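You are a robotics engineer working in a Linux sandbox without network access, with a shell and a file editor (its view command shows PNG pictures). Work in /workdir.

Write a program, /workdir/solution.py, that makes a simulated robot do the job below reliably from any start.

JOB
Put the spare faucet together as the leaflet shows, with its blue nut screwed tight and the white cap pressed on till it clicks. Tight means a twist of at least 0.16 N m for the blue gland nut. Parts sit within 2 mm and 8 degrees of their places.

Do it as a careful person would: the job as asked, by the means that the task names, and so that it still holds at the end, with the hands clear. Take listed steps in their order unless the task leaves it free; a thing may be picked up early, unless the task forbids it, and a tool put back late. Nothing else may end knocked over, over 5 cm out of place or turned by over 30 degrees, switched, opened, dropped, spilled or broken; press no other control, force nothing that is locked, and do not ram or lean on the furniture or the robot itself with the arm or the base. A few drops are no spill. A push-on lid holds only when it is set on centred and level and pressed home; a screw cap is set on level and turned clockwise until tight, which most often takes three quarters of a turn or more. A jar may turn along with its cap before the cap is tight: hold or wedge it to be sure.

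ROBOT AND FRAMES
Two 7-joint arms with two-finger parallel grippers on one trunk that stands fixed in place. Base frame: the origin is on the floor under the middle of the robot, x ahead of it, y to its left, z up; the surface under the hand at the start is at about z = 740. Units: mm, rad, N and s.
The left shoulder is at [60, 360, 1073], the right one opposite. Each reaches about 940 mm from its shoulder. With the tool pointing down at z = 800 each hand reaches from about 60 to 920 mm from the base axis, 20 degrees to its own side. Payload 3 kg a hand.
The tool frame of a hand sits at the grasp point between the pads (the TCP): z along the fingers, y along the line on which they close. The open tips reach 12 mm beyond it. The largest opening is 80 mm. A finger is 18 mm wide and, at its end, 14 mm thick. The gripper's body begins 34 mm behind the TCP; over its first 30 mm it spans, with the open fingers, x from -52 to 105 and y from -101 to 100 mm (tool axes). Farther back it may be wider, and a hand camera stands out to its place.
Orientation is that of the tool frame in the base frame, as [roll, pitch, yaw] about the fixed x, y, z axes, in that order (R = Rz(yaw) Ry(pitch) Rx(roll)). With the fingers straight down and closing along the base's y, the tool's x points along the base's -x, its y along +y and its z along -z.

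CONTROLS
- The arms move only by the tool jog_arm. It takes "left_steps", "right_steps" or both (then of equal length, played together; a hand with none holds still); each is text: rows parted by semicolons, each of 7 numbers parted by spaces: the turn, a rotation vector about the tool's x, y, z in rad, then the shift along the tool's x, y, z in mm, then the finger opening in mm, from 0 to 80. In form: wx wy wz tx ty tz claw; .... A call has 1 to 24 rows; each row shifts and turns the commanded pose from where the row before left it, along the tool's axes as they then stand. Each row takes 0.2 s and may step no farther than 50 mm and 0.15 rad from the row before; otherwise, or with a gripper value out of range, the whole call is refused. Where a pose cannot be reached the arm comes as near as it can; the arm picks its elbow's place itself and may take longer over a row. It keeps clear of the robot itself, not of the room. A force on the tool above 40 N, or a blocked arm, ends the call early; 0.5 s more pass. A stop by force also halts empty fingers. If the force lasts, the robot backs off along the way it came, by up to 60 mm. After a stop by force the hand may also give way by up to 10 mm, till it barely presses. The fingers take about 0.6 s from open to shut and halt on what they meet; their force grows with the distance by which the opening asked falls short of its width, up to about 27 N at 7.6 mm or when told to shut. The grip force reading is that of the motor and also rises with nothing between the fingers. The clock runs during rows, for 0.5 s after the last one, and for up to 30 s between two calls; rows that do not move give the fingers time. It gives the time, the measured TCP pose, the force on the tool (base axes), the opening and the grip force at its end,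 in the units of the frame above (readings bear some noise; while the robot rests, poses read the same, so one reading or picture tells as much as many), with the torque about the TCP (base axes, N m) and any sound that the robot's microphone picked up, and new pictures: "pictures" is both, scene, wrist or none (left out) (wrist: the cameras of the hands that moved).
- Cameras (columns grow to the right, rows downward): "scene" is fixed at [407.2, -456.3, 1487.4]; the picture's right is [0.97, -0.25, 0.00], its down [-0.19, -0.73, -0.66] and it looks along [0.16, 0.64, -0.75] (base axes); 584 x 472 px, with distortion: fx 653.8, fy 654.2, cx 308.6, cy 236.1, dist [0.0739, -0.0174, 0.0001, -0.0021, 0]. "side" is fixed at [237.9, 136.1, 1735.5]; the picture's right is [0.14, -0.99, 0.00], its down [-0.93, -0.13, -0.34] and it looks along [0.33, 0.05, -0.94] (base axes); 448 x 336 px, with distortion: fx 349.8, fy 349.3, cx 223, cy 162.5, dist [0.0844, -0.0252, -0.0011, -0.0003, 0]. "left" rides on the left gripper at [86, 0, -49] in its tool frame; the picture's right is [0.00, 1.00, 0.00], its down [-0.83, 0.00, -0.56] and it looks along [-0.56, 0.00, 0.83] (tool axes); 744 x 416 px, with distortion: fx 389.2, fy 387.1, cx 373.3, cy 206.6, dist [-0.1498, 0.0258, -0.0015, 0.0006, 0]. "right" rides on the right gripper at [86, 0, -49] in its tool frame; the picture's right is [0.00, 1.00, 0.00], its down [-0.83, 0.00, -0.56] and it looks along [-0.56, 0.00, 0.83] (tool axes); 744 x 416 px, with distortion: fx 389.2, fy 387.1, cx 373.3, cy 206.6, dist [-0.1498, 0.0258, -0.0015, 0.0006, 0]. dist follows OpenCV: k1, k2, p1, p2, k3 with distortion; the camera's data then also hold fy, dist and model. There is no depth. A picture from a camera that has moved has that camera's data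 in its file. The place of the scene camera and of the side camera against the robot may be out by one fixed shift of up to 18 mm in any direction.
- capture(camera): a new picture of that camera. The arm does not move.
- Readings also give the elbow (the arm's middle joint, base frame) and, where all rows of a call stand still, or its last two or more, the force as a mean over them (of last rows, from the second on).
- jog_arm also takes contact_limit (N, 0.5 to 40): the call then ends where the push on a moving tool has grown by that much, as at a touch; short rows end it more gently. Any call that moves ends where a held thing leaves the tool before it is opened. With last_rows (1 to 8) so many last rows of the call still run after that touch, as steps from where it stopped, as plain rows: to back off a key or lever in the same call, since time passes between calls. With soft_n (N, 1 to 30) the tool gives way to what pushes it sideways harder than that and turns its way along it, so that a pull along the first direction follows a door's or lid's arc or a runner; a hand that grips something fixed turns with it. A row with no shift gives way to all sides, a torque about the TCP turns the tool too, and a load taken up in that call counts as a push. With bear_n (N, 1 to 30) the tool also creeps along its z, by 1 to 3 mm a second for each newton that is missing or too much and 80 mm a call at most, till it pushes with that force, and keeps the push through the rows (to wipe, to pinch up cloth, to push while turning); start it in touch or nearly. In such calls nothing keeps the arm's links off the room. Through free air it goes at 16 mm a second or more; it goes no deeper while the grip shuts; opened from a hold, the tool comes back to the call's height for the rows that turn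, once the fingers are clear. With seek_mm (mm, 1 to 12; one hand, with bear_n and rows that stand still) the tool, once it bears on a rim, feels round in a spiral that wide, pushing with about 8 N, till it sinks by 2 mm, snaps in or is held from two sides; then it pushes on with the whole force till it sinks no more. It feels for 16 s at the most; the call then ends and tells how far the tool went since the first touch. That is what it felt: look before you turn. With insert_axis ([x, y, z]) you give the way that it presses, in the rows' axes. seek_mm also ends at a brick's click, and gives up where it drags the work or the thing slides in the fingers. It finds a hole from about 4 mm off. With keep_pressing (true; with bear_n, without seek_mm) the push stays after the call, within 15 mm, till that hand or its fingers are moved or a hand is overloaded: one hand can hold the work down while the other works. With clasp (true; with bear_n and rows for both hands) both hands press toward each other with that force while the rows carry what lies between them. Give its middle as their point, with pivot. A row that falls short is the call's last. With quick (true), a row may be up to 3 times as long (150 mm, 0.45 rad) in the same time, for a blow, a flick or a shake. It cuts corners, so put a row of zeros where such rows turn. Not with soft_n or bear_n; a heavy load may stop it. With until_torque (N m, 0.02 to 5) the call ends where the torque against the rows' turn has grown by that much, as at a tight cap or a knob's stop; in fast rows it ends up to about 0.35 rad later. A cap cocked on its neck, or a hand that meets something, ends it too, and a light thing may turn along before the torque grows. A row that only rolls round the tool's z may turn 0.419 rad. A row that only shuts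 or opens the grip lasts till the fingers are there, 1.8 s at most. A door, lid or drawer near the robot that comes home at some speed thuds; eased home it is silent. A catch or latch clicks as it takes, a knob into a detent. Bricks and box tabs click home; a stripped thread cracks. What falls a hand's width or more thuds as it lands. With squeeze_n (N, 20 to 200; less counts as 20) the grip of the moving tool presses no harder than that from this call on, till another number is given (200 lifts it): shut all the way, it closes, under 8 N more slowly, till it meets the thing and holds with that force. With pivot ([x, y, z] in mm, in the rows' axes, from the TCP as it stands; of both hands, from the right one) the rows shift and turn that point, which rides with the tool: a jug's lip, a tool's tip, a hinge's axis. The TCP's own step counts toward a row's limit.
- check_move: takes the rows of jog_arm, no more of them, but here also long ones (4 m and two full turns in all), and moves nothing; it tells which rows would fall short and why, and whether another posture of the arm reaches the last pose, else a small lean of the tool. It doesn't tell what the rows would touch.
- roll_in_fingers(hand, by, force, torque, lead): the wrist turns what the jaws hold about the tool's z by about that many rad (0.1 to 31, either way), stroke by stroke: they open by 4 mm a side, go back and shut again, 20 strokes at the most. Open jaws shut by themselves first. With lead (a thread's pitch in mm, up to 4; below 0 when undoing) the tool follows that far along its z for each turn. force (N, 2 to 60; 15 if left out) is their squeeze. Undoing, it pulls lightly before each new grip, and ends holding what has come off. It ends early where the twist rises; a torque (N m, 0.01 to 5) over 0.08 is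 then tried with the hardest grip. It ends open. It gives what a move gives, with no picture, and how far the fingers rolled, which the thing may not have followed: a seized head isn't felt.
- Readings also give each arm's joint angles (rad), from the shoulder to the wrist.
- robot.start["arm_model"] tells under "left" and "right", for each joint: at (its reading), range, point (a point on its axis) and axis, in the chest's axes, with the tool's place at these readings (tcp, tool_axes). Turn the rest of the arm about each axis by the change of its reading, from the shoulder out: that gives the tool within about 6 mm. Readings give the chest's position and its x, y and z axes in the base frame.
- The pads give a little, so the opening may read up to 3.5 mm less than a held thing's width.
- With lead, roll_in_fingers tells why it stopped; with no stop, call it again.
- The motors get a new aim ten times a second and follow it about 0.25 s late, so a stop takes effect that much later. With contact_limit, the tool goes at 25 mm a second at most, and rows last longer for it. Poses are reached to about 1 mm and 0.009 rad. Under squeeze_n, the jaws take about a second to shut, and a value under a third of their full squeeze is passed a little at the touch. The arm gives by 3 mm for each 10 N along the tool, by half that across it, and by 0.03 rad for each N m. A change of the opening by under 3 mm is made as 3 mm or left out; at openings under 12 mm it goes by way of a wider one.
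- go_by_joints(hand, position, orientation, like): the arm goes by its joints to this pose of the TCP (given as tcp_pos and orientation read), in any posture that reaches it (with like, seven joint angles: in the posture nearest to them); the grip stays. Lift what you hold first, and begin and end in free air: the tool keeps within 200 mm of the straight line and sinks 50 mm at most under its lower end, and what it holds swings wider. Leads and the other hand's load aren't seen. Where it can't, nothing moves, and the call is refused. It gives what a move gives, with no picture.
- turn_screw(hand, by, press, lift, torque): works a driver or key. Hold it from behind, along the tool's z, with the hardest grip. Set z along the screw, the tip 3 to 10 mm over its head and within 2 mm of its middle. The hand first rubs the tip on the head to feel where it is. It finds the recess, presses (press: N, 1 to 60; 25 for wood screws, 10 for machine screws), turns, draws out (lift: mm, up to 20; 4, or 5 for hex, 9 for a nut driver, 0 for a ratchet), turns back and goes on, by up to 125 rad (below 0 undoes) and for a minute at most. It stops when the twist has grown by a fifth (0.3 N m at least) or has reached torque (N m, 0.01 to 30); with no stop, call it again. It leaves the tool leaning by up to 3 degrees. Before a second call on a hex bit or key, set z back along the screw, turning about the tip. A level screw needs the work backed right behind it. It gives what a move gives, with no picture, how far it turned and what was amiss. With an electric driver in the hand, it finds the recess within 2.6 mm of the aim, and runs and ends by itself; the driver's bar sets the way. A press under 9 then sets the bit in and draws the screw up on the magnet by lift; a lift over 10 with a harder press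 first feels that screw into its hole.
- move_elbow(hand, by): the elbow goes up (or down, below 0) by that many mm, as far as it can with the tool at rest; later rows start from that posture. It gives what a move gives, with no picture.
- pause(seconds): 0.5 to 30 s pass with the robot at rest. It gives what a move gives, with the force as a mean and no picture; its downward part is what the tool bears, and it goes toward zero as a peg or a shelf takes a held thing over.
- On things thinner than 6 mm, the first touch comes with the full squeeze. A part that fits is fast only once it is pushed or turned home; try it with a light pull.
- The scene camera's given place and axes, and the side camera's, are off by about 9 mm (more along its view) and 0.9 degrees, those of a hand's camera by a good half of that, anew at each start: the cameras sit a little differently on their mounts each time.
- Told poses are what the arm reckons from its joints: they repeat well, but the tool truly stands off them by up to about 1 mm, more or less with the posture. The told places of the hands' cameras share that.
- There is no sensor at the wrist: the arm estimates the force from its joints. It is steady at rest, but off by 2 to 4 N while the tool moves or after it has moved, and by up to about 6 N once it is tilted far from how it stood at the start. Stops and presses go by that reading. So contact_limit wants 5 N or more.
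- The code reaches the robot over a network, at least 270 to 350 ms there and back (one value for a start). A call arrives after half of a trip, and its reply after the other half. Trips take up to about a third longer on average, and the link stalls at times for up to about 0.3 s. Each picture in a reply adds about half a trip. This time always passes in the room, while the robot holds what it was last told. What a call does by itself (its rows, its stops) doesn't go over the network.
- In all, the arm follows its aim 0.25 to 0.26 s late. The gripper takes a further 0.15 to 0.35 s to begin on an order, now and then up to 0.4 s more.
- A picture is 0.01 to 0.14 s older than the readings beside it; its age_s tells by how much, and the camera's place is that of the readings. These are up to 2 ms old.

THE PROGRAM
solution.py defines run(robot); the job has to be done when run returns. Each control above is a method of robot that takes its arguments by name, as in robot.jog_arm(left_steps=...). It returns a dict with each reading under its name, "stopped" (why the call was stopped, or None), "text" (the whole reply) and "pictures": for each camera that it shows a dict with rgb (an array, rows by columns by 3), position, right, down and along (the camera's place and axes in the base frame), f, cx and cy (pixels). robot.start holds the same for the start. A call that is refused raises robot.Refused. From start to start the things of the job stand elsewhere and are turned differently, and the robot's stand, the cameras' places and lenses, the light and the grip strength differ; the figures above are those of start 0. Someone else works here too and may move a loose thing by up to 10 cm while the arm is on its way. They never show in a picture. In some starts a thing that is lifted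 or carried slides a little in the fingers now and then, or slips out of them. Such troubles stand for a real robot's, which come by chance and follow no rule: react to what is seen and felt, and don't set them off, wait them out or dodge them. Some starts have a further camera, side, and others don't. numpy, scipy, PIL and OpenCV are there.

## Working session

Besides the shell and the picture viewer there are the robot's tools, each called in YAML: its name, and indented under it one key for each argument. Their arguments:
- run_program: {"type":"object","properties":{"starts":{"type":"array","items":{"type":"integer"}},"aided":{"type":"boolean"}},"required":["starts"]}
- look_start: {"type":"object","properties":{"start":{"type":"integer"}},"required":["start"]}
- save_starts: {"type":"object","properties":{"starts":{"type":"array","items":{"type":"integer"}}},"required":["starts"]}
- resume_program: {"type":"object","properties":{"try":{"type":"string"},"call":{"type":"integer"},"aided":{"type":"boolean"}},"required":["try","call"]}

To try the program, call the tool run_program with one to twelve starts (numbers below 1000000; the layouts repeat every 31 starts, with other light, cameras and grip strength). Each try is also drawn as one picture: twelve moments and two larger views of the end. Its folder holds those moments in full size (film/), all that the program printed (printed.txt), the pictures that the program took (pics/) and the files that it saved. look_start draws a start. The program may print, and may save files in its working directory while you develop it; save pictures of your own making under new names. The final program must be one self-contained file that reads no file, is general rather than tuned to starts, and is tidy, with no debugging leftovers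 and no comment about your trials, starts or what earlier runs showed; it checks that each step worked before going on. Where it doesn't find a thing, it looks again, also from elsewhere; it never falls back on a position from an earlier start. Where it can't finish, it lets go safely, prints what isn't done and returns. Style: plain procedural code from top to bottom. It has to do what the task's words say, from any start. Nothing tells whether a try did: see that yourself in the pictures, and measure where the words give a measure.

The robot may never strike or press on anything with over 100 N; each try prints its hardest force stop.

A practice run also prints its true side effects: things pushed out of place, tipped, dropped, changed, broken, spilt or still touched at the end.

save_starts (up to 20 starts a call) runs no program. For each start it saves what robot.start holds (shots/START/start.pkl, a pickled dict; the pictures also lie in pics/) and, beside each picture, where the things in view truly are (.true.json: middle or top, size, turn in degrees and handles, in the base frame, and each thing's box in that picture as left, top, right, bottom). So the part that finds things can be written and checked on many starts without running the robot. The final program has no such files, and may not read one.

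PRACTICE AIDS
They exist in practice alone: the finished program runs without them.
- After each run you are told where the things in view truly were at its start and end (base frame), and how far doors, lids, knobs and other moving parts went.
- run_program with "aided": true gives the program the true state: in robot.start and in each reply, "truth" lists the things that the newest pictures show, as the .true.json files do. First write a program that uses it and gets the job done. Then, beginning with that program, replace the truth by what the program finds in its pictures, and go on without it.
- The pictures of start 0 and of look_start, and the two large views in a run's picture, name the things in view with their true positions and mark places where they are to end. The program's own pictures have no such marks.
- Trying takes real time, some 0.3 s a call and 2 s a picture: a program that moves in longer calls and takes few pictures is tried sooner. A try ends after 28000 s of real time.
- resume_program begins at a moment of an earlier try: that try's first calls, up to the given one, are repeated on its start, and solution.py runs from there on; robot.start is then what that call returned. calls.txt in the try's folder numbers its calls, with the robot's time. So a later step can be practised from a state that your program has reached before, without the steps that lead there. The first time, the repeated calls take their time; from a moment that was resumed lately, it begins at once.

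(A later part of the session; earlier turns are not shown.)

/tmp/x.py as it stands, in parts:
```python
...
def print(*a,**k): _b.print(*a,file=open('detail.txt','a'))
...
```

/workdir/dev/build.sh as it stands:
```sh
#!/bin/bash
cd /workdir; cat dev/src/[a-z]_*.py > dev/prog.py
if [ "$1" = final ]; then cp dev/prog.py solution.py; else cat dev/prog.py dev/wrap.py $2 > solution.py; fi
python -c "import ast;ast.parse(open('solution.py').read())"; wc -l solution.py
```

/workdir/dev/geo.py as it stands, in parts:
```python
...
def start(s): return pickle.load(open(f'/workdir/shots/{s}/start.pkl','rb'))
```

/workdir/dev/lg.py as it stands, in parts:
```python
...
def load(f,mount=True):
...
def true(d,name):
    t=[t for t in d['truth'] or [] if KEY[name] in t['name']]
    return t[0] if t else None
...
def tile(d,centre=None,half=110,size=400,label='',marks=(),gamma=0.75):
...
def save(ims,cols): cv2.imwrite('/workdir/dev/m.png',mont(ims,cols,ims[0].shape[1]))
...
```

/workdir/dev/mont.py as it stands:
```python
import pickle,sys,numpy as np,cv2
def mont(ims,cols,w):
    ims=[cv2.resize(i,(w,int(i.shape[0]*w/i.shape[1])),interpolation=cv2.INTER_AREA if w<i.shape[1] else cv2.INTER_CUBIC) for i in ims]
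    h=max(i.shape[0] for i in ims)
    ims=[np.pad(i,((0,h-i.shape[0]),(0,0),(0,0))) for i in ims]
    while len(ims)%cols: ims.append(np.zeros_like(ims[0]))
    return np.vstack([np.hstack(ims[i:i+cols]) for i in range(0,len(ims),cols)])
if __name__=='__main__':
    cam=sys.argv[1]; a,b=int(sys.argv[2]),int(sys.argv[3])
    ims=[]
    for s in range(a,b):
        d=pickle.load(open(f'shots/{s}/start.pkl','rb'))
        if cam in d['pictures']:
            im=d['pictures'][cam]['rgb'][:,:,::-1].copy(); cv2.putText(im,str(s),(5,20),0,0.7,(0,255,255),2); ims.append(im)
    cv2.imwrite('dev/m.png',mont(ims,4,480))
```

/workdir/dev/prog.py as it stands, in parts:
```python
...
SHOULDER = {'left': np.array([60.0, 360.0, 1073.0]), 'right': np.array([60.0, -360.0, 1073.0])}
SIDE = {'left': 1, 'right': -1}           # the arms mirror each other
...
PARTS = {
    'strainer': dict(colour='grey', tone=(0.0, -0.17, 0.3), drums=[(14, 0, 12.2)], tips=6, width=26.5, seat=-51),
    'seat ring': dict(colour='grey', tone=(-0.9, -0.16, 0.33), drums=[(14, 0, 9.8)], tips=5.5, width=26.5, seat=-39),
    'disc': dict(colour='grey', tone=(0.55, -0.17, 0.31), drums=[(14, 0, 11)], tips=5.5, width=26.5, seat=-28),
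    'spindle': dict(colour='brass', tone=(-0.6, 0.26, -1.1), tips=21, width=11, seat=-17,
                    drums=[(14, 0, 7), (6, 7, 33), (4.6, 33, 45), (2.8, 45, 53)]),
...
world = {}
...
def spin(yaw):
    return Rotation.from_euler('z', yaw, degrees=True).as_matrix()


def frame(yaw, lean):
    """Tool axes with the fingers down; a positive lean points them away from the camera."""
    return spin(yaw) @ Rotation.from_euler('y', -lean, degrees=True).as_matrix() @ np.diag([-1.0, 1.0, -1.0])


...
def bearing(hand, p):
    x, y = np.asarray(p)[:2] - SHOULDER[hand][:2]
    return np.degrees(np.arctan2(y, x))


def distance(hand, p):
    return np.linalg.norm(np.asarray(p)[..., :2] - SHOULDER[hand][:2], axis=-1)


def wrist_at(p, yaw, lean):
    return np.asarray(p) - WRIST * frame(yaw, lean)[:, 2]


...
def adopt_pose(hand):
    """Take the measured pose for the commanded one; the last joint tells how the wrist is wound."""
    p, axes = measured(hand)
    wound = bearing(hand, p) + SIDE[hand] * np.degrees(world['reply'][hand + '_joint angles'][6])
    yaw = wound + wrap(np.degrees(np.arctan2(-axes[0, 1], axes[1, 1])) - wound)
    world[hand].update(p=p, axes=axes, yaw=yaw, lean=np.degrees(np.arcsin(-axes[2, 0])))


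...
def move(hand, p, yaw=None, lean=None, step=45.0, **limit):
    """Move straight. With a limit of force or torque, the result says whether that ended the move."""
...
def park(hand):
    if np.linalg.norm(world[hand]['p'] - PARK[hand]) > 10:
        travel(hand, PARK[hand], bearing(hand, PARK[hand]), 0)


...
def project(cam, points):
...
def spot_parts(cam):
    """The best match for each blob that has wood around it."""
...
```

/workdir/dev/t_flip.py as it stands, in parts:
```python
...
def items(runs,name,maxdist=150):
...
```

```bash
cd /workdir; python - <<'EOF'
import pickle,glob,numpy as np
np.set_printoptions(suppress=True,precision=2,linewidth=160)
s=pickle.load(open(glob.glob('shots/*/start.pkl')[0],'rb'))
m=s['arm_model']['left']; print(m.keys() if isinstance(m,dict) else len(m))
for j in (m['joints'] if 'joints' in m else m): print(j)
print({k:v for k,v in m.items() if k!='joints'})
for f in sorted(glob.glob('runs/043_start258/p2[01]*'))[-5:]:
    d=pickle.load(open(f,'rb')); print(f[-25:],d['reply']['left_joint angles'],d['arm']['p'],round(d['arm']['yaw']),round(d['arm']['lean']))
EOF
sed -n '1162,1174p' runs/043_start258/log.txt | head -0; grep -n "^11[67][0-9] " runs/043_start258/log.txt | cut -c1-170 | head -14; grep -B7 "forearm on" runs/043_start259/log.txt | cut -c1-200
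```

```text
dict_keys(['at', 'range', 'point', 'axis', 'slides', 'tcp', 'tool_axes'])
at
range
point
axis
slides
tcp
tool_axes
{'at': [0.00838, -0.34069, -0.02339, 2.40698, -0.0089, 1.07512, -0.00925], 'range': [[-2.86234, 2.86234], [-1.72788, 1.72788], [-2.86234, 2.86234], [0.10472, 3.03687], [-2.86234, 2.86234], [-0.57596, 3.12414], [-3.64774, 2.07694]], 'point': [[60.0, 360.0, 0.0], [60.0, 360.0, 0.0], [-45.6, 360.9, 297.8], [32.2, 362.2, 325.4], [409.2, 366.4, 215.4], [409.2, 366.4, 215.4], [497.2, 367.3, 108.4]], 'axis': [[0.0, 0.0, -1.0], [0.0084, 1.0, 0.0], [0.3341, -0.0028, -0.9425], [-0.0136, 0.9999, -0.0078], [-0.8797, -0.0083, 0.4755], [-0.0094, 1.0, 0.0], [-0.0002, 0.0, 1.0]], 'slides': [False, False, False, False, False, False, False], 'tcp': [497.2, 367.3, 8.4], 'tool_axes': [[-1.0, -0.0001, -0.0002], [-0.0001, 1.0, 0.0], [0.0002, 0.0, -1.0]]}
t258/p206_nut_inspect.pkl [-0.077, 0.817, 0.061, 1.733, -0.353, 0.037, -2.848] [810.63 346.07 826.14] -181 -32
t258/p207_nut_inspect.pkl [0.243, 1.267, -0.48, 0.841, 0.518, 1.122, -0.162] [849.82 348.23 790.  ] -1 0
258/p208_nut_approach.pkl [-0.164, 0.923, 0.131, 1.398, -2.532, 0.016, -0.74] [808.02 348.44 811.68] -180 -48
258/p209_nut_approach.pkl [-0.162, 0.948, 0.127, 1.37, -2.525, 0.01, -0.749] [812.45 348.23 806.68] -180 -48
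tart258/p210_nut_take.pkl [-0.056, 1.204, -0.042, 1.026, -2.314, -0.103, -0.84] [851.24 348.02 756.68] -180 -48
953:1160 1824.9 move<glide<travel<approach l [738.6, 301.0, 932.0] y-179.7 l-48.0 F[1.5, -0.4, 1.8] Tz0.04 o60.9 e[ 287  338 1307]   
954:1161 1826.4 move<glide<travel<approach l [807.5, 347.7, 925.5] y-179.9 l-48.0 F[2.1, 2.1, 4.2] Tz-0.15 o60.9 e[ 334  358 1251]   
955:1162 1828.2 move<glide<travel<approach l [808.5, 348.1, 812.2] y-179.7 l-48.2 F[2.2, 0.1, 4.4] Tz0.0 o60.9 e[ 359  399 1198]   
956:1163 1829.4 glide<travel<approach<take l [808.4, 347.7, 812.2] y-179.8 l-48.1 F[2.1, 0.1, 4.4] Tz-0.01 o60.9 e[ 359  399 1198] {'hand': 'left', 'by': 100}  
957:1164 1830.4 move<settle<travel<approach l [808.3, 348.0, 811.0] y-179.8 l-48.1 F[1.7, 0.9, 4.1] Tz-0.13 o60.9 e[ 359  399 1198]   
958:1165 1831.5 move<settle<travel<approach l [807.7, 349.3, 812.1] y-179.8 l-48.1 F[1.3, 0.8, 5.3] Tz-0.07 o60.9 e[ 359  400 1199]   
959:1166 1832.5 move<settle<travel<approach l [808.3, 347.8, 812.1] y-179.8 l-48.1 F[1.6, 1.7, 5.1] Tz-0.22 o60.9 e[ 359  399 1198]   
960:1168 1834.6 move<move_exactly<approach<take l [812.2, 347.1, 806.7] y-179.8 l-48.1 F[2.1, 1.2, 3.0] Tz-0.05 o60.9 e[ 362  398 1192]   
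961:1169 1835.6 move<settle<move_exactly<approach l [812.4, 349.0, 807.1] y-179.8 l-48.1 F[1.6, 1.2, 3.0] Tz-0.12 o60.9 e[ 362  399 1191]   
962:1170 1836.7 move<settle<move_exactly<approach l [813.0, 347.6, 806.7] y-179.9 l-48.1 F[2.5, 1.6, 2.6] Tz-0.11 o60.9 e[ 362  397 1190]   
963:1171 1837.8 move<settle<move_exactly<approach l [812.3, 349.1, 806.8] y-179.8 l-48.1 F[1.8, 1.0, 2.6] Tz0.07 o60.9 e[ 362  399 1191]   
964:1173 1840.1 move<take<_fetch<persist l [851.2, 348.0, 778.1] y-179.9 l-48.0 F[1.9, 0.3, 5.0] Tz0.03 o60.9 e[ 382  377 1125]   
965:1174 1842.2 move<lower<take<_fetch l [850.4, 348.1, 756.0] y-179.8 l-48.1 F[2.5, -1.3, 3.3] Tz0.0 o60.9 e[ 384  383 1110] {'contact_limit': 9}  
966:1175 1843.2 move<settle<lower<take l [851.7, 348.0, 757.3] y-179.8 l-48.1 F[1.4, -0.8, 2.6] Tz0.02 o60.9 e[ 384  381 1109]   
876 1310.8 move<glide<travel<survey l [666.7, -70.3, 1018.1] y9.4 l-3.8 F[1.7, 1.1, -3.2] Tz0.03 o28.1 e[ 268  179 1248]   
878 1313.4 move<glide<travel<survey l [506.0, -130.3, 1035.8] y-1.0 l-15.8 F[1.7, -0.1, -3.2] Tz-0.02 o28.1 e[ 204  182 1306]   
880 1316.3 move<glide<travel<survey l [491.1, -23.5, 1035.6] y-7.4 l-16.0 F[1.2, 2.0, -0.3] Tz-0.06 o28.1 e[ 172  243 1357]   
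881 1318.1 move<glide<travel<survey l [476.4, 83.0, 1035.9] y-13.9 l-16.8 F[1.7, 1.0, -3.3] Tz0.12 o28.1 e[ 142  303 1384]   
882 1319.7 move<glide<travel<survey l [461.7, 189.8, 1036.2] y-20.1 l-17.1 F[1.1, 0.1, -1.6] Tz0.1 o28.1 e[ 107  357 1396]   
883 1321.3 move<glide<travel<survey l [446.9, 296.2, 1036.4] y-26.8 l-17.2 F[2.1, 1.9, -2.7] Tz-0.27 o28.1 e[  71  408 1396]   
884 1322.4 glide<travel<survey<search l [446.9, 296.0, 1036.3] y-26.7 l-17.3 F[2.4, 1.8, -2.4] Tz-0.25 o28.1 e[  71  408 1396] {'hand': 'left', 'by': 100}  
885 1324.0 move<glide<travel<survey l [437.0, 371.6, 1034.7] y-31.3 l-17.9 F[1.9, 1.3, -1.2] Tz-0.04 o28.1 e[  47  431 1392]   stopped in row 4 (left hand): the arm was blocked (forearm on something o
```

```bash
cd /workdir; cat > /tmp/x.py <<'EOF'

def show(tag):
    r=world['reply']; print(tag,r['clock'],r['left_tcp_pos'],np.round(r['left_elbow']),np.round(r['left_joint angles'],2),(r['stopped'] or '')[:80])
def unwind(hand):
    arm=world[hand]; r=world['reply']; q=r[hand+'_joint angles']; az=bearing(hand,wrist_at(arm['p'],arm['yaw'],arm['lean']))
    like=[-SIDE[hand]*np.radians(az),q[1],0,q[3],0,q[5],SIDE[hand]*np.radians(arm['yaw']-az)]
    try: world['reply']=world['robot'].go_by_joints(hand=hand,position=[float(v) for v in arm['p']],orientation=Rotation.from_matrix(arm['axes']).as_euler('xyz').tolist(),like=[float(v) for v in like])
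    except world['robot'].Refused as e: print('refused',e)
    show(' unwound')
def _run(robot):
    world.clear()
    world.update(robot=robot, reply=robot.start, parts={}, todo=list(PARTS), failed=[], fixed=np.zeros((0, 3)), brought=None, fallen=None, screwed=0.0)
    for hand in SHOULDER:
        world[hand] = dict(opening=80.0, mount=np.zeros(6)); adopt_pose(hand)
    park('right'); h='left'
    move(h,(667,-70,1018),9,-4); move(h,(506,-130,1036),-1,-16); show('a')
    move(h,(476,83,1036),-14,-17); show('b'); unwind(h)
    move(h,(447,296,1036),-27,-17); show('c'); unwind(h)
    move(h,(437,371,1035),-31,-18); show('d'); unwind(h)
    move(h,(620,250,940),-90,0); show('e'); move(h,(670,255,940),-180,-48); show('f'); move(h,(738,301,932)); show('g'); move(h,(760,348,925)); show('h')
    try: move(h,(600,200,925),-100,32)
    except Trouble as e: print(e)
    show('i'); unwind(h)
    try: move(h,(600,200,925),-100,32)
    except Trouble as e: print(e)
    show('j')
EOF
dev/build.sh dev /tmp/x.py; python - <<'EOF'
import pickle,glob,numpy as np,sys
sys.path.insert(0,'dev'); from prog import *
seen=set()
for f in sorted(glob.glob('runs/0[34]*/p*_take.pkl')):
    d=pickle.load(open(f,'rb')); a=d['arm']; h=d['hand']; q=d['reply'][h+'_joint angles']
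    w=wrist_at(a['p'],a['yaw'],a['lean']); out=np.degrees(np.arcsin(frame(a['yaw'],a['lean'])[:,2]@spin(bearing(h,w))[:,0]))
    k=(round(distance(h,w)/20),round(out/5))
    if out>14 and k not in seen: seen.add(k); print(h[0],'d',round(distance(h,w)),'out',round(out),'lean',a['lean'],'q5',q[4],'q6',q[5],end=' | ')
EOF
```

```text
1384 solution.py
l d 541 out 23 lean 31.0 q5 0.613 q6 -0.073 | l d 532 out 29 lean 31.0 q5 -0.253 q6 -0.244 | l d 564 out 31 lean 32.0 q5 0.344 q6 -0.227 | l d 525 out 32 lean 32.0 q5 0.065 q6 -0.314 | l d 382 out 21 lean 32.0 q5 2.056 q6 0.456 | l d 684 out 27 lean 32.0 q5 -0.098 q6 0.141 | l d 550 out 18 lean 32.0 q5 -0.911 q6 0.11 | l d 512 out 16 lean -48.0 q5 -1.58 q6 0.597 | l d 712 out 21 lean -48.0 q5 -0.922 q6 0.565 | r d 620 out 23 lean -48.0 q5 -1.55 q6 0.604 | l d 654 out 18 lean -48.0 q5 -1.012 q6 0.489 | r d 778 out 16 lean 16.0 q5 -0.251 q6 0.728 | l d 499 out 23 lean 31.0 q5 1.634 q6 0.131 | l d 758 out 27 lean 31.0 q5 0.073 q6 0.442 | l d 638 out 48 lean -48.0 q5 -2.314 q6 -0.103 | r d 715 out 26 lean 31.0 q5 0.115 q6 0.281 | l d 541 out 17 lean -34.0 q5 -1.337 q6 0.335 | l d 402 out 20 lean -48.0 q5 -1.97 q6 0.667 | l d 579 out 15 lean 16.0 q5 0.51 q6 0.169 | 
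```

run_program:
  starts: [258]
  aided: true

```text
start 258: the program ran to its end; ended at 54 s after 26 calls; force stops 0; side effects: none; picture: runs/044_start258/film.png
truly, at the start (base frame, mm): steel strainer cup middle [650.0, 326.0, 746.0], turned -64.0 degrees; black seat ring middle [582.0, 164.0, 745.0], turned -110.0 degrees; white valve disc middle [549.0, 309.0, 745.0], turned 94.0 degrees; brass spindle middle [627.0, 236.0, 766.0], turned -137.0 degrees; red packing ring middle [633.0, 452.0, 745.0], turned 138.0 degrees; blue faucet lever middle [698.0, -88.0, 746.0], turned -22.0 degrees; blue gland nut middle [730.0, 51.0, 748.0], turned -21.0 degrees; white lever cap middle [567.0, 118.0, 746.0], turned 74.0 degrees
truly, at the end (base frame, mm): steel strainer cup middle [650.0, 326.0, 746.0], turned -64.0 degrees; black seat ring middle [582.0, 164.0, 745.0], turned -110.0 degrees; white valve disc middle [549.0, 309.0, 745.0], turned 94.0 degrees; brass spindle middle [627.0, 236.0, 766.0], turned -137.0 degrees; red packing ring middle [633.0, 452.0, 745.0], turned 138.0 degrees; blue faucet lever middle [698.0, -88.0, 746.0], turned -22.0 degrees; blue gland nut middle [730.0, 51.0, 748.0], turned -21.0 degrees; white lever cap middle [567.0, 118.0, 746.0], turned 74.0 degrees; faucet leaflet middle [959.0, 114.0, 873.0], turned -92.0 degrees; fan wheel middle [620.0, -360.0, 761.0], turned -90.0 degrees
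a 21.8 [505.8, -130.2, 1035.8] [ 257.  233. 1301.] [ 0.4   0.57  0.5   1.4  -0.05  1.42  0.85] 
b 24.2 [476.1, 82.9, 1036.6] [ 150.  315. 1384.] [0.06 0.06 0.5  2.05 0.07 1.32 0.3 ] 
 unwound 25.9 [476.0, 83.2, 1035.5] [ 148.  311. 1384.] [0.28 0.06 0.28 2.05 0.08 1.32 0.29] 
c 28.4 [446.6, 296.2, 1036.0] [  58.  354. 1400.] [ 0.12 -0.26  0.08  2.41 -0.06  1.28 -0.26] 
 unwound 29.6 [446.5, 295.5, 1035.8] [  59.  358. 1400.] [ 0.18 -0.26  0.02  2.41 -0.08  1.28 -0.24] 
d 31.1 [436.7, 370.8, 1034.9] [  41.  367. 1399.] [ 0.11 -0.31 -0.06  2.47 -0.17  1.27 -0.42] 
 unwound 32.3 [436.8, 370.7, 1035.0] [  41.  355. 1399.] [-0.02 -0.31  0.06  2.47 -0.14  1.26 -0.44] 
e 36.0 [620.2, 250.0, 940.1] [ 213.  339. 1361.] [ 0.07  0.24  0.13  2.12 -0.04  0.79 -1.35] 
f 41.2 [670.1, 255.1, 940.0] [ 236.  345. 1348.] [ 0.07  0.32  0.02  2.06 -2.34  0.1  -0.74] 
g 42.7 [738.1, 300.6, 931.4] [ 284.  360. 1310.] [ 0.    0.5  -0.01  1.8  -2.34 -0.01 -0.8 ] 
h 44.0 [760.4, 347.1, 926.1] [ 300.  387. 1292.] [-0.13  0.58  0.06  1.68 -2.43 -0.06 -0.79] 
i 51.2 [599.8, 200.0, 925.2] [ 230.  385. 1351.] [-0.42  0.33  0.6   2.15  0.54  0.8  -1.98] 
 unwound 52.4 [600.2, 199.7, 925.2] [ 230.  380. 1351.] [-0.37  0.32  0.56  2.15  0.56  0.81 -2.  ] 
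j 53.5 [600.2, 199.9, 925.2] [ 230.  380. 1351.] [-0.37  0.32  0.56  2.15  0.56  0.81 -2.  ] 
END 4 elbow (387, 44.0) q7 2.0 cpu 0 pics 0 todo ['strainer', 'seat ring', 'disc', 'spindle', 'packing ring', 'nut', 'lever', 'cap']
```

```bash
cd /workdir; cat > /tmp/t.py <<'EOF'
import sys; sys.path.insert(0,'/workdir/dev')
from lg import *
ims=[]
for r,n0,name in [('258',38,'strainer'),('259',17,'strainer'),('259',58,'seat ring'),('259',85,'disc'),('258',173,'packing ring'),('259',240,'lever')]:
    k=0
    for n in range(n0+1,n0+13):
        f=glob.glob(f'/workdir/runs/043_start{r}/p{n:03d}*')[0]; d=load(f); t=true(d,name)
        if not t or k>=6: continue
        px=project(d['cam'],t['centre'])
        if not (10<px[0]<734 and 10<px[1]<406): continue
        S=[m for m in spot_parts(d['cam']) if np.linalg.norm(m['pose'][:2]-t['centre'][:2])<40]
        ims.append(tile(d,px,70,310,f"{n} "+' '.join(f"{m['name'][:4]}{m['tipped']}:{m['score']:.2f}" for m in S))); k+=1
    while k<6: ims.append(np.zeros((310,310,3),np.uint8)); k+=1
save(ims,6)
EOF
python /tmp/t.py
```

```text
(no output)
```

View /workdir/dev/m.png

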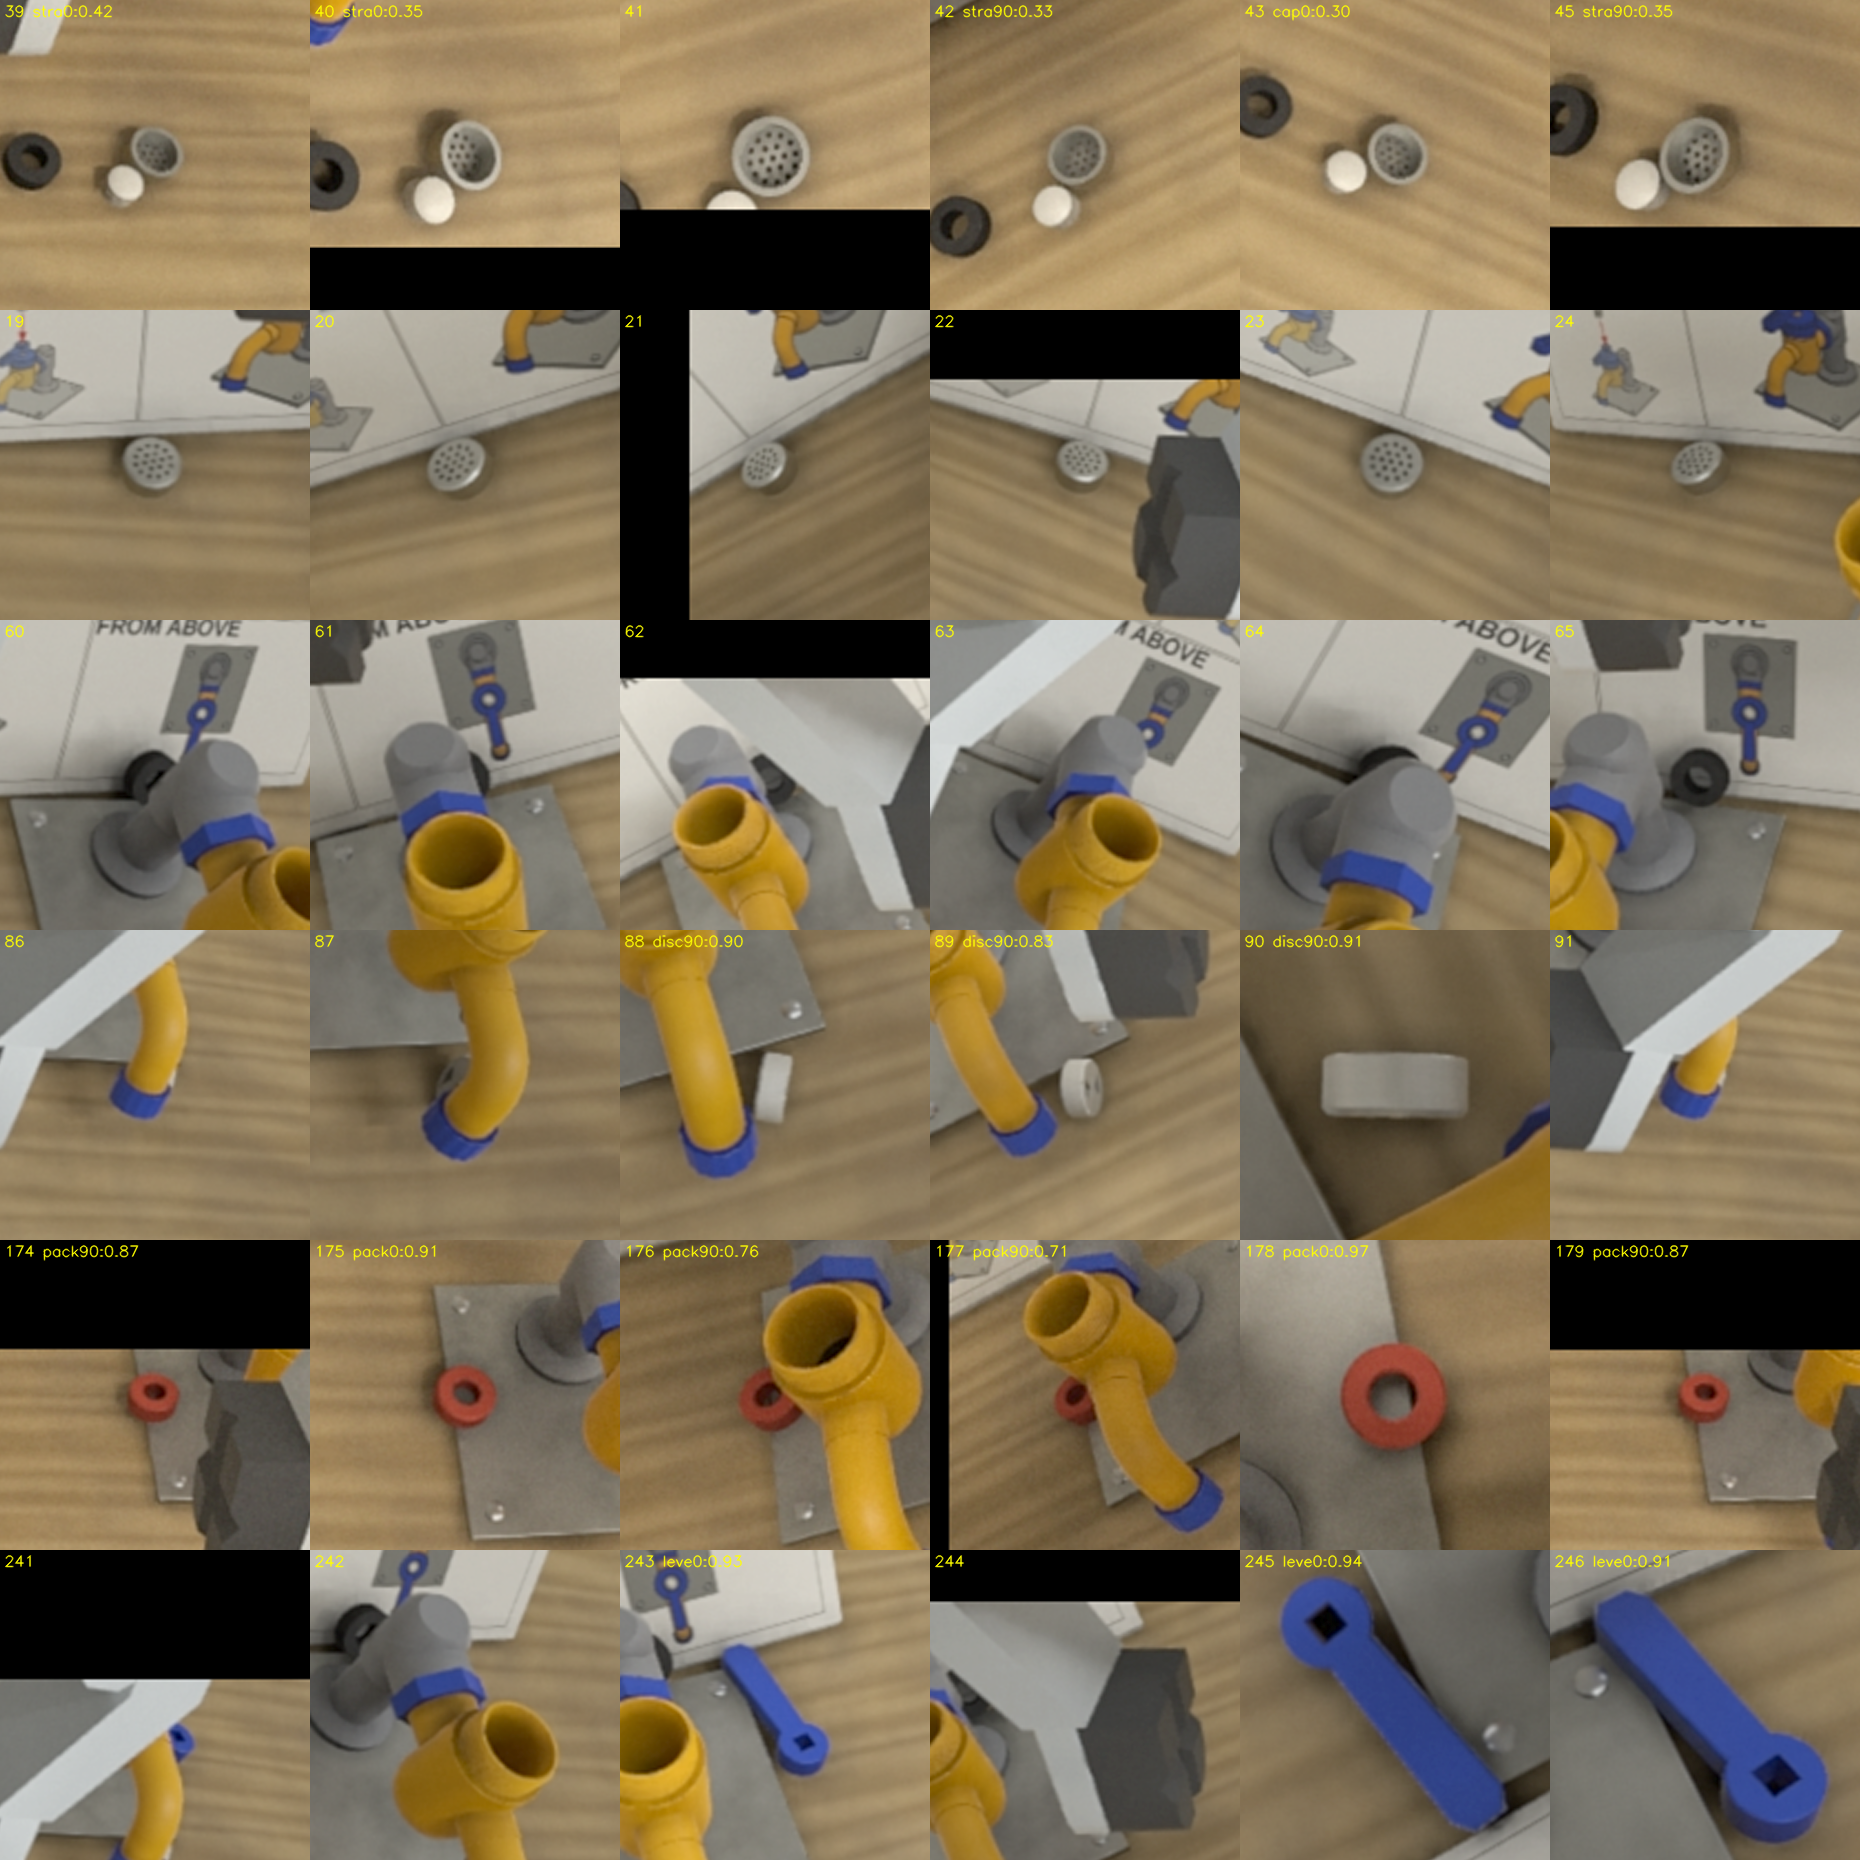

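```bash
cd /workdir; wc -l dev/src/*; cat dev/src/a_head.py dev/src/b_move.py
```

```text
   69 dev/src/a_head.py
  190 dev/src/b_move.py
  474 dev/src/c_see.py
  300 dev/src/d_plan.py
  270 dev/src/e_steps.py
 1303 total
"""Put the spare faucet together in the leaflet's order.

The left hand surveys the table, calibrates its camera on the faucet's bore and fits the parts
one by one. A part that it cannot take as it must go in is first moved to a free spot.
Lengths are in mm and angles in degrees, in the base frame unless said otherwise.
"""
import itertools

import cv2
import numpy as np
from scipy import ndimage
from scipy.optimize import least_squares
from scipy.spatial.distance import cdist
from scipy.spatial.transform import Rotation

TABLE = 740.0
RIM = TABLE + 105.0          # top of the faucet's bore
CARRY = RIM + 80.0           # height of the TCP on the way
TIP = 12.5                   # the fingertips reach this far beyond the TCP
WRIST = 207.0                # from the TCP back to the wrist
WRIST_OFFSET = 88.0          # from there sideways to the end of the forearm
ARM = 710.0                  # from the shoulder to the end of the forearm, not quite stretched
SHOULDER = {'left': np.array([60.0, 360.0, 1073.0]), 'right': np.array([60.0, -360.0, 1073.0])}
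SIDE = {'left': 1, 'right': -1}           # the arms mirror each other
PARK = {'left': (600, 370, 1020), 'right': (360, -540, 1060)}
CAMERA = np.array([86.0, 0.0, -49.0])     # in the tool frame
SIGHT = np.array([-0.563, 0.0, 0.827])
# Boxes round half of the hand in the tool frame: its body in three steps, a plug, the camera, its strut, the wrist.
HAND = [[(-20, 0, -55), (20, 101, -34)], [(-26, 0, -80), (26, 101, -55)], [(-34, 0, -160), (34, 101, -80)],
        [(-52, 0, -82), (0, 20, -42)], [(72, 0, -80), (106, 22, -45)], [(0, 0, -95), (90, 12, -68)],
        [(-58, 0, -330), (58, 58, -110)]]
# Balls (x, height, radius) that make up the faucet from its nozzle to its stand, and its plate; the bore is at x = 0.
FAUCET = [(-77, 38, 15), (-69, 55, 11.5), (-60, 67, 11.5), (-50, 72, 11.5), (-40, 74, 11.5), (-30, 75, 11.5),
          (0, 58, 23), (0, 76, 23), (0, 94, 23), (28, 80, 20), (55, 80, 20)]
PLATE = np.array([[-31, -60, 0], [100, 60, 5]])
SURVEYS = [((0, 0), 0), ((40, -70), 30), ((-50, 50), -35)]     # a shift and a turn for each round of looks
CELL, MAP_CORNER, MAP_SIZE = 5.0, np.array([330.0, -480.0]), (160, 240)

# In the leaflet's order. drums: (radius, from, to) over the part's foot; tone: log brightness,
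# red and blue against the wood; tips: height of the fingertips over the foot in the grip;
# width: the opening then; seat: height of the foot against the rim when fitted.
PARTS = {
    'strainer': dict(colour='grey', tone=(0.0, -0.17, 0.3), drums=[(14, 0, 12.2)], tips=6, width=26.5, seat=-51),
    'seat ring': dict(colour='grey', tone=(-0.9, -0.16, 0.33), drums=[(14, 0, 9.8)], tips=5.5, width=26.5, seat=-39),
    'disc': dict(colour='grey', tone=(0.55, -0.17, 0.31), drums=[(14, 0, 11)], tips=5.5, width=26.5, seat=-28),
    'spindle': dict(colour='brass', tone=(-0.6, 0.26, -1.1), tips=21, width=11, seat=-17,
                    drums=[(14, 0, 7), (6, 7, 33), (4.6, 33, 45), (2.8, 45, 53)]),
    'packing ring': dict(colour='red', tone=(-1.0, 0.8, 0.1), drums=[(14, 0, 10.2)], tips=5.5, width=26.5, seat=-9),
    'nut': dict(colour='blue', tone=(-0.65, -0.55, 1.27), drums=[(22.5, 0, 16.3)], tips=6, width=43.7, seat=-10),
    'lever': dict(colour='blue', tone=(-0.65, -0.55, 1.27), drums=[(11.5, 0, 11.5)], tips=2.5, width=22, seat=16),
    'cap': dict(colour='grey', tone=(0.55, -0.17, 0.31), drums=[(9, 0, 10), (7, 10, 11.5)], tips=4, width=17, seat=29),
}
HANDLE = ((0, 62, 68.5), (6.4, 8, 4), 7.0)     # of the lever: distances from the hub's middle, half widths there, height
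# A strip (from, to) of the top face that tells which way up a part lies, and the roughness that parts the two ways.
FACES = {'strainer': (2, 9.5, 0.07), 'nut': (9, 21, 0.025), 'lever': (36, 60, 0.014), 'cap': (-6, 6, 0.045)}
SPINDLE_TOP = 36.0           # over the rim
SQUARE = 7.0                 # the opening on the spindle's square

world = {}


class Trouble(Exception):
    """A step did not go as it should; it may be tried again."""


class Lost(Exception):
    """The job cannot be finished."""


# ---------------------------------------------------------------- moving

def spin(yaw):
    return Rotation.from_euler('z', yaw, degrees=True).as_matrix()


def frame(yaw, lean):
    """Tool axes with the fingers down; a positive lean points them away from the camera."""
    return spin(yaw) @ Rotation.from_euler('y', -lean, degrees=True).as_matrix() @ np.diag([-1.0, 1.0, -1.0])


def wrap(angle, period=360.0):
    return (angle + period / 2) % period - period / 2


def bearing(hand, p):
    x, y = np.asarray(p)[:2] - SHOULDER[hand][:2]
    return np.degrees(np.arctan2(y, x))


def distance(hand, p):
    return np.linalg.norm(np.asarray(p)[..., :2] - SHOULDER[hand][:2], axis=-1)


def wrist_at(p, yaw, lean):
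    return np.asarray(p) - WRIST * frame(yaw, lean)[:, 2]


def in_reach(hand, p, yaw, lean):
    """Whether the arm gets there without stretching fully or running a wrist joint to its end."""
    fingers = frame(yaw, lean)[:, 2]
    wrist = p - WRIST * fingers
    arm, az = wrist - SHOULDER[hand], bearing(hand, wrist)
    stretch = np.hypot(arm @ fingers, np.sqrt(arm @ arm - (arm @ fingers) ** 2) - WRIST_OFFSET)
    outward = np.degrees(np.arcsin(fingers @ spin(az)[:, 0]))
    return stretch <= ARM and distance(hand, wrist) > max(290, 7 * outward + 230) and -190 <= SIDE[hand] * (yaw - az) <= 108


def drawn_in(hand, p, yaw, lean):
    """The nearest place, higher or closer to the shoulder, that is in reach and clear of what stands on the table."""
    points = obstacles()
    for back, up in sorted(itertools.product(range(0, 400, 5), range(0, 120, 20)), key=lambda way: way[0] + 0.4 * way[1]):
        nearer = p + spin(bearing(hand, p)) @ (-back, 0, up)
        if in_reach(hand, nearer, yaw, lean) and clearance(points, nearer, yaw, lean, 80) > 15:
            return nearer
    raise Trouble('a place to look from is out of reach')


def measured(hand):
    reply = world['reply']
    axes = Rotation.from_euler('xyz', reply[hand + '_orientation']).as_matrix()
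    return np.array(reply[hand + '_tcp_pos'], float), axes


def adopt_pose(hand):
    """Take the measured pose for the commanded one; the last joint tells how the wrist is wound."""
    p, axes = measured(hand)
    wound = bearing(hand, p) + SIDE[hand] * np.degrees(world['reply'][hand + '_joint angles'][6])
    yaw = wound + wrap(np.degrees(np.arctan2(-axes[0, 1], axes[1, 1])) - wound)
    world[hand].update(p=p, axes=axes, yaw=yaw, lean=np.degrees(np.arcsin(-axes[2, 0])))


def jog(hand, rows, **options):
    """Play the rows and return why they were stopped, or None."""
    for first in range(0, len(rows), 24):
        text = '; '.join(' '.join(f'{v:.5f}' for v in [*row, world[hand]['opening']]) for row in rows[first:first + 24])
        world['reply'] = world['robot'].jog_arm(**{hand + '_steps': text}, **options)
        if world['reply']['stopped']:
            return world['reply']['stopped']
    return None


def move(hand, p, yaw=None, lean=None, step=45.0, **limit):
    """Move straight. With a limit of force or torque, the result says whether that ended the move."""
    arm = world[hand]
    start = np.array([*arm['p'], arm['yaw'], arm['lean']])
    goal = np.array([*p, arm['yaw'] if yaw is None else yaw, arm['lean'] if lean is None else lean], float)
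    way = goal - start
    count = max(np.linalg.norm(way[:3]) / step, np.linalg.norm(way[3:]) / 7.0, 0.5)
    count = int(np.ceil(count if limit else 1.5 * count))
    rows, here, axes = [], arm['p'], arm['axes']
    for t in np.arange(1, count + 1) / count:
        pose = start + way * (t if limit else t * t * (3 - 2 * t))
        turned = frame(*pose[3:])
        rows.append([*Rotation.from_matrix(axes.T @ turned).as_rotvec(), *(axes.T @ (pose[:3] - here))])
        here, axes = pose[:3], turned
    stopped = jog(hand, rows, **limit)
    if not stopped:
        arm.update(p=goal[:3], axes=axes, yaw=goal[3], lean=goal[4])
        if not limit and np.linalg.norm(measured(hand)[0] - goal[:3]) > 15:
            adopt_pose(hand)
            raise Trouble('the arm fell short of its aim')
        return False
    if 'contact_limit' in limit and 'as much as was asked' in stopped:
        along = np.clip((measured(hand)[0] - start[:3]) @ way[:3] / (way[:3] @ way[:3]), 0, 1)
        arm['p'] = start[:3] + along * way[:3]
        return True
    adopt_pose(hand)
    if 'until_torque' in limit and ('torque' in stopped or 'twist' in stopped):
        return True
    raise Trouble(stopped)


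def settle(hand):
    """Take out what error a move in free air has left."""
    arm = world[hand]
    p = arm['p']
    for _ in range(3):
        here, axes = measured(hand)
        twisted = Rotation.from_matrix(axes.T @ arm['axes']).magnitude() > 0.012
        if np.linalg.norm((here - p) * (1, 1, 0.6)) < 0.6 and not twisted:
            return
        arm.update(p=here, axes=axes if twisted else arm['axes'])
        move(hand, p)
    if np.linalg.norm(measured(hand)[0] - p) > 6:
        adopt_pose(hand)
        raise Trouble('the arm does not get there')


def move_exactly(hand, p, yaw=None, lean=None):
    move(hand, p, yaw, lean)
    settle(hand)


def lower(hand, p):
    """Go down where nothing should be in the way."""
    if move(hand, p, step=5, contact_limit=9):
        raise Trouble('the hand met something on its way down')
    settle(hand)


def set_fingers(hand, opening):
    world[hand]['opening'] = float(np.clip(opening, 0, 80))
    jog(hand, [[0] * 6] * 2)
    return world['reply'][hand + '_opening']


def raise_elbow(hand):
    """The elbow drifts sideways as the hand moves, to where the forearm could meet a wall."""
    arm = world[hand]
    out = SIDE[hand] * (world['reply'][hand + '_elbow'] - SHOULDER[hand])
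    aside = out @ spin(bearing(hand, wrist_at(arm['p'], arm['yaw'], arm['lean'])))[:, 1]
    if abs(aside) > 55 or (aside > 20 and out[1] > 30):
        world['reply'] = world['robot'].move_elbow(hand=hand, by=100)


def glide(hand, p, yaw, lean):
    """Move straight with the elbow kept up; in stages near the shoulder, where it drifts fast."""
    arm = world[hand]
    start, goal = np.array([*arm['p'], arm['yaw'], arm['lean']]), np.array([*p, yaw, lean])
    near = min(distance(hand, wrist_at(pose[:3], *pose[3:])) for pose in (start, goal)) < 530
    stages = 1 + near * int(np.linalg.norm((goal - start) * (0.5, 0.5, 1, 1, 2)) / 55)
    for pose in np.linspace(start, goal, stages + 1)[1:]:
        raise_elbow(hand)
        move(hand, pose[:3], *pose[3:])
    raise_elbow(hand)


def rise(hand):
    arm = world[hand]
    if arm['p'][2] < CARRY - 1:
        glide(hand, (*arm['p'][:2], CARRY), arm['yaw'], arm['lean'])


def travel(hand, p, yaw, lean):
    """Go up, across and down, turning on the robot's side of the table if the way is tight."""
    if p is not PARK[hand]:
        park('right' if hand == 'left' else 'left')
    rise(hand)
    arm = world[hand]
    start = np.array([*arm['p'], arm['yaw'], arm['lean']])
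    goal = np.array([p[0], p[1], max(p[2], CARRY), yaw, lean])
    poses = start + np.linspace(0, 1, 15)[:, None] * (goal - start)
    room = [clearance(world['fixed'], pose[:3], *pose[3:], arm['opening']) for pose in poses]
    if min(room) < min(room[0], room[-1], 25) - 3 or not all(in_reach(hand, pose[:3], *pose[3:]) for pose in poses[2:-2]):
        print('  via', round(min(room)))
        middle = np.r_[SHOULDER[hand][:2] + 560 * spin(bearing(hand, world.get('bore', p)))[:2, 0], CARRY + 20]
        glide(hand, middle, *start[3:])
        glide(hand, middle, yaw, lean)
    glide(hand, goal[:3], yaw, lean)
    if p[2] < CARRY:
        glide(hand, p, yaw, lean)
    settle(hand)


def park(hand):
    if np.linalg.norm(world[hand]['p'] - PARK[hand]) > 10:
        travel(hand, PARK[hand], bearing(hand, PARK[hand]), 0)
```

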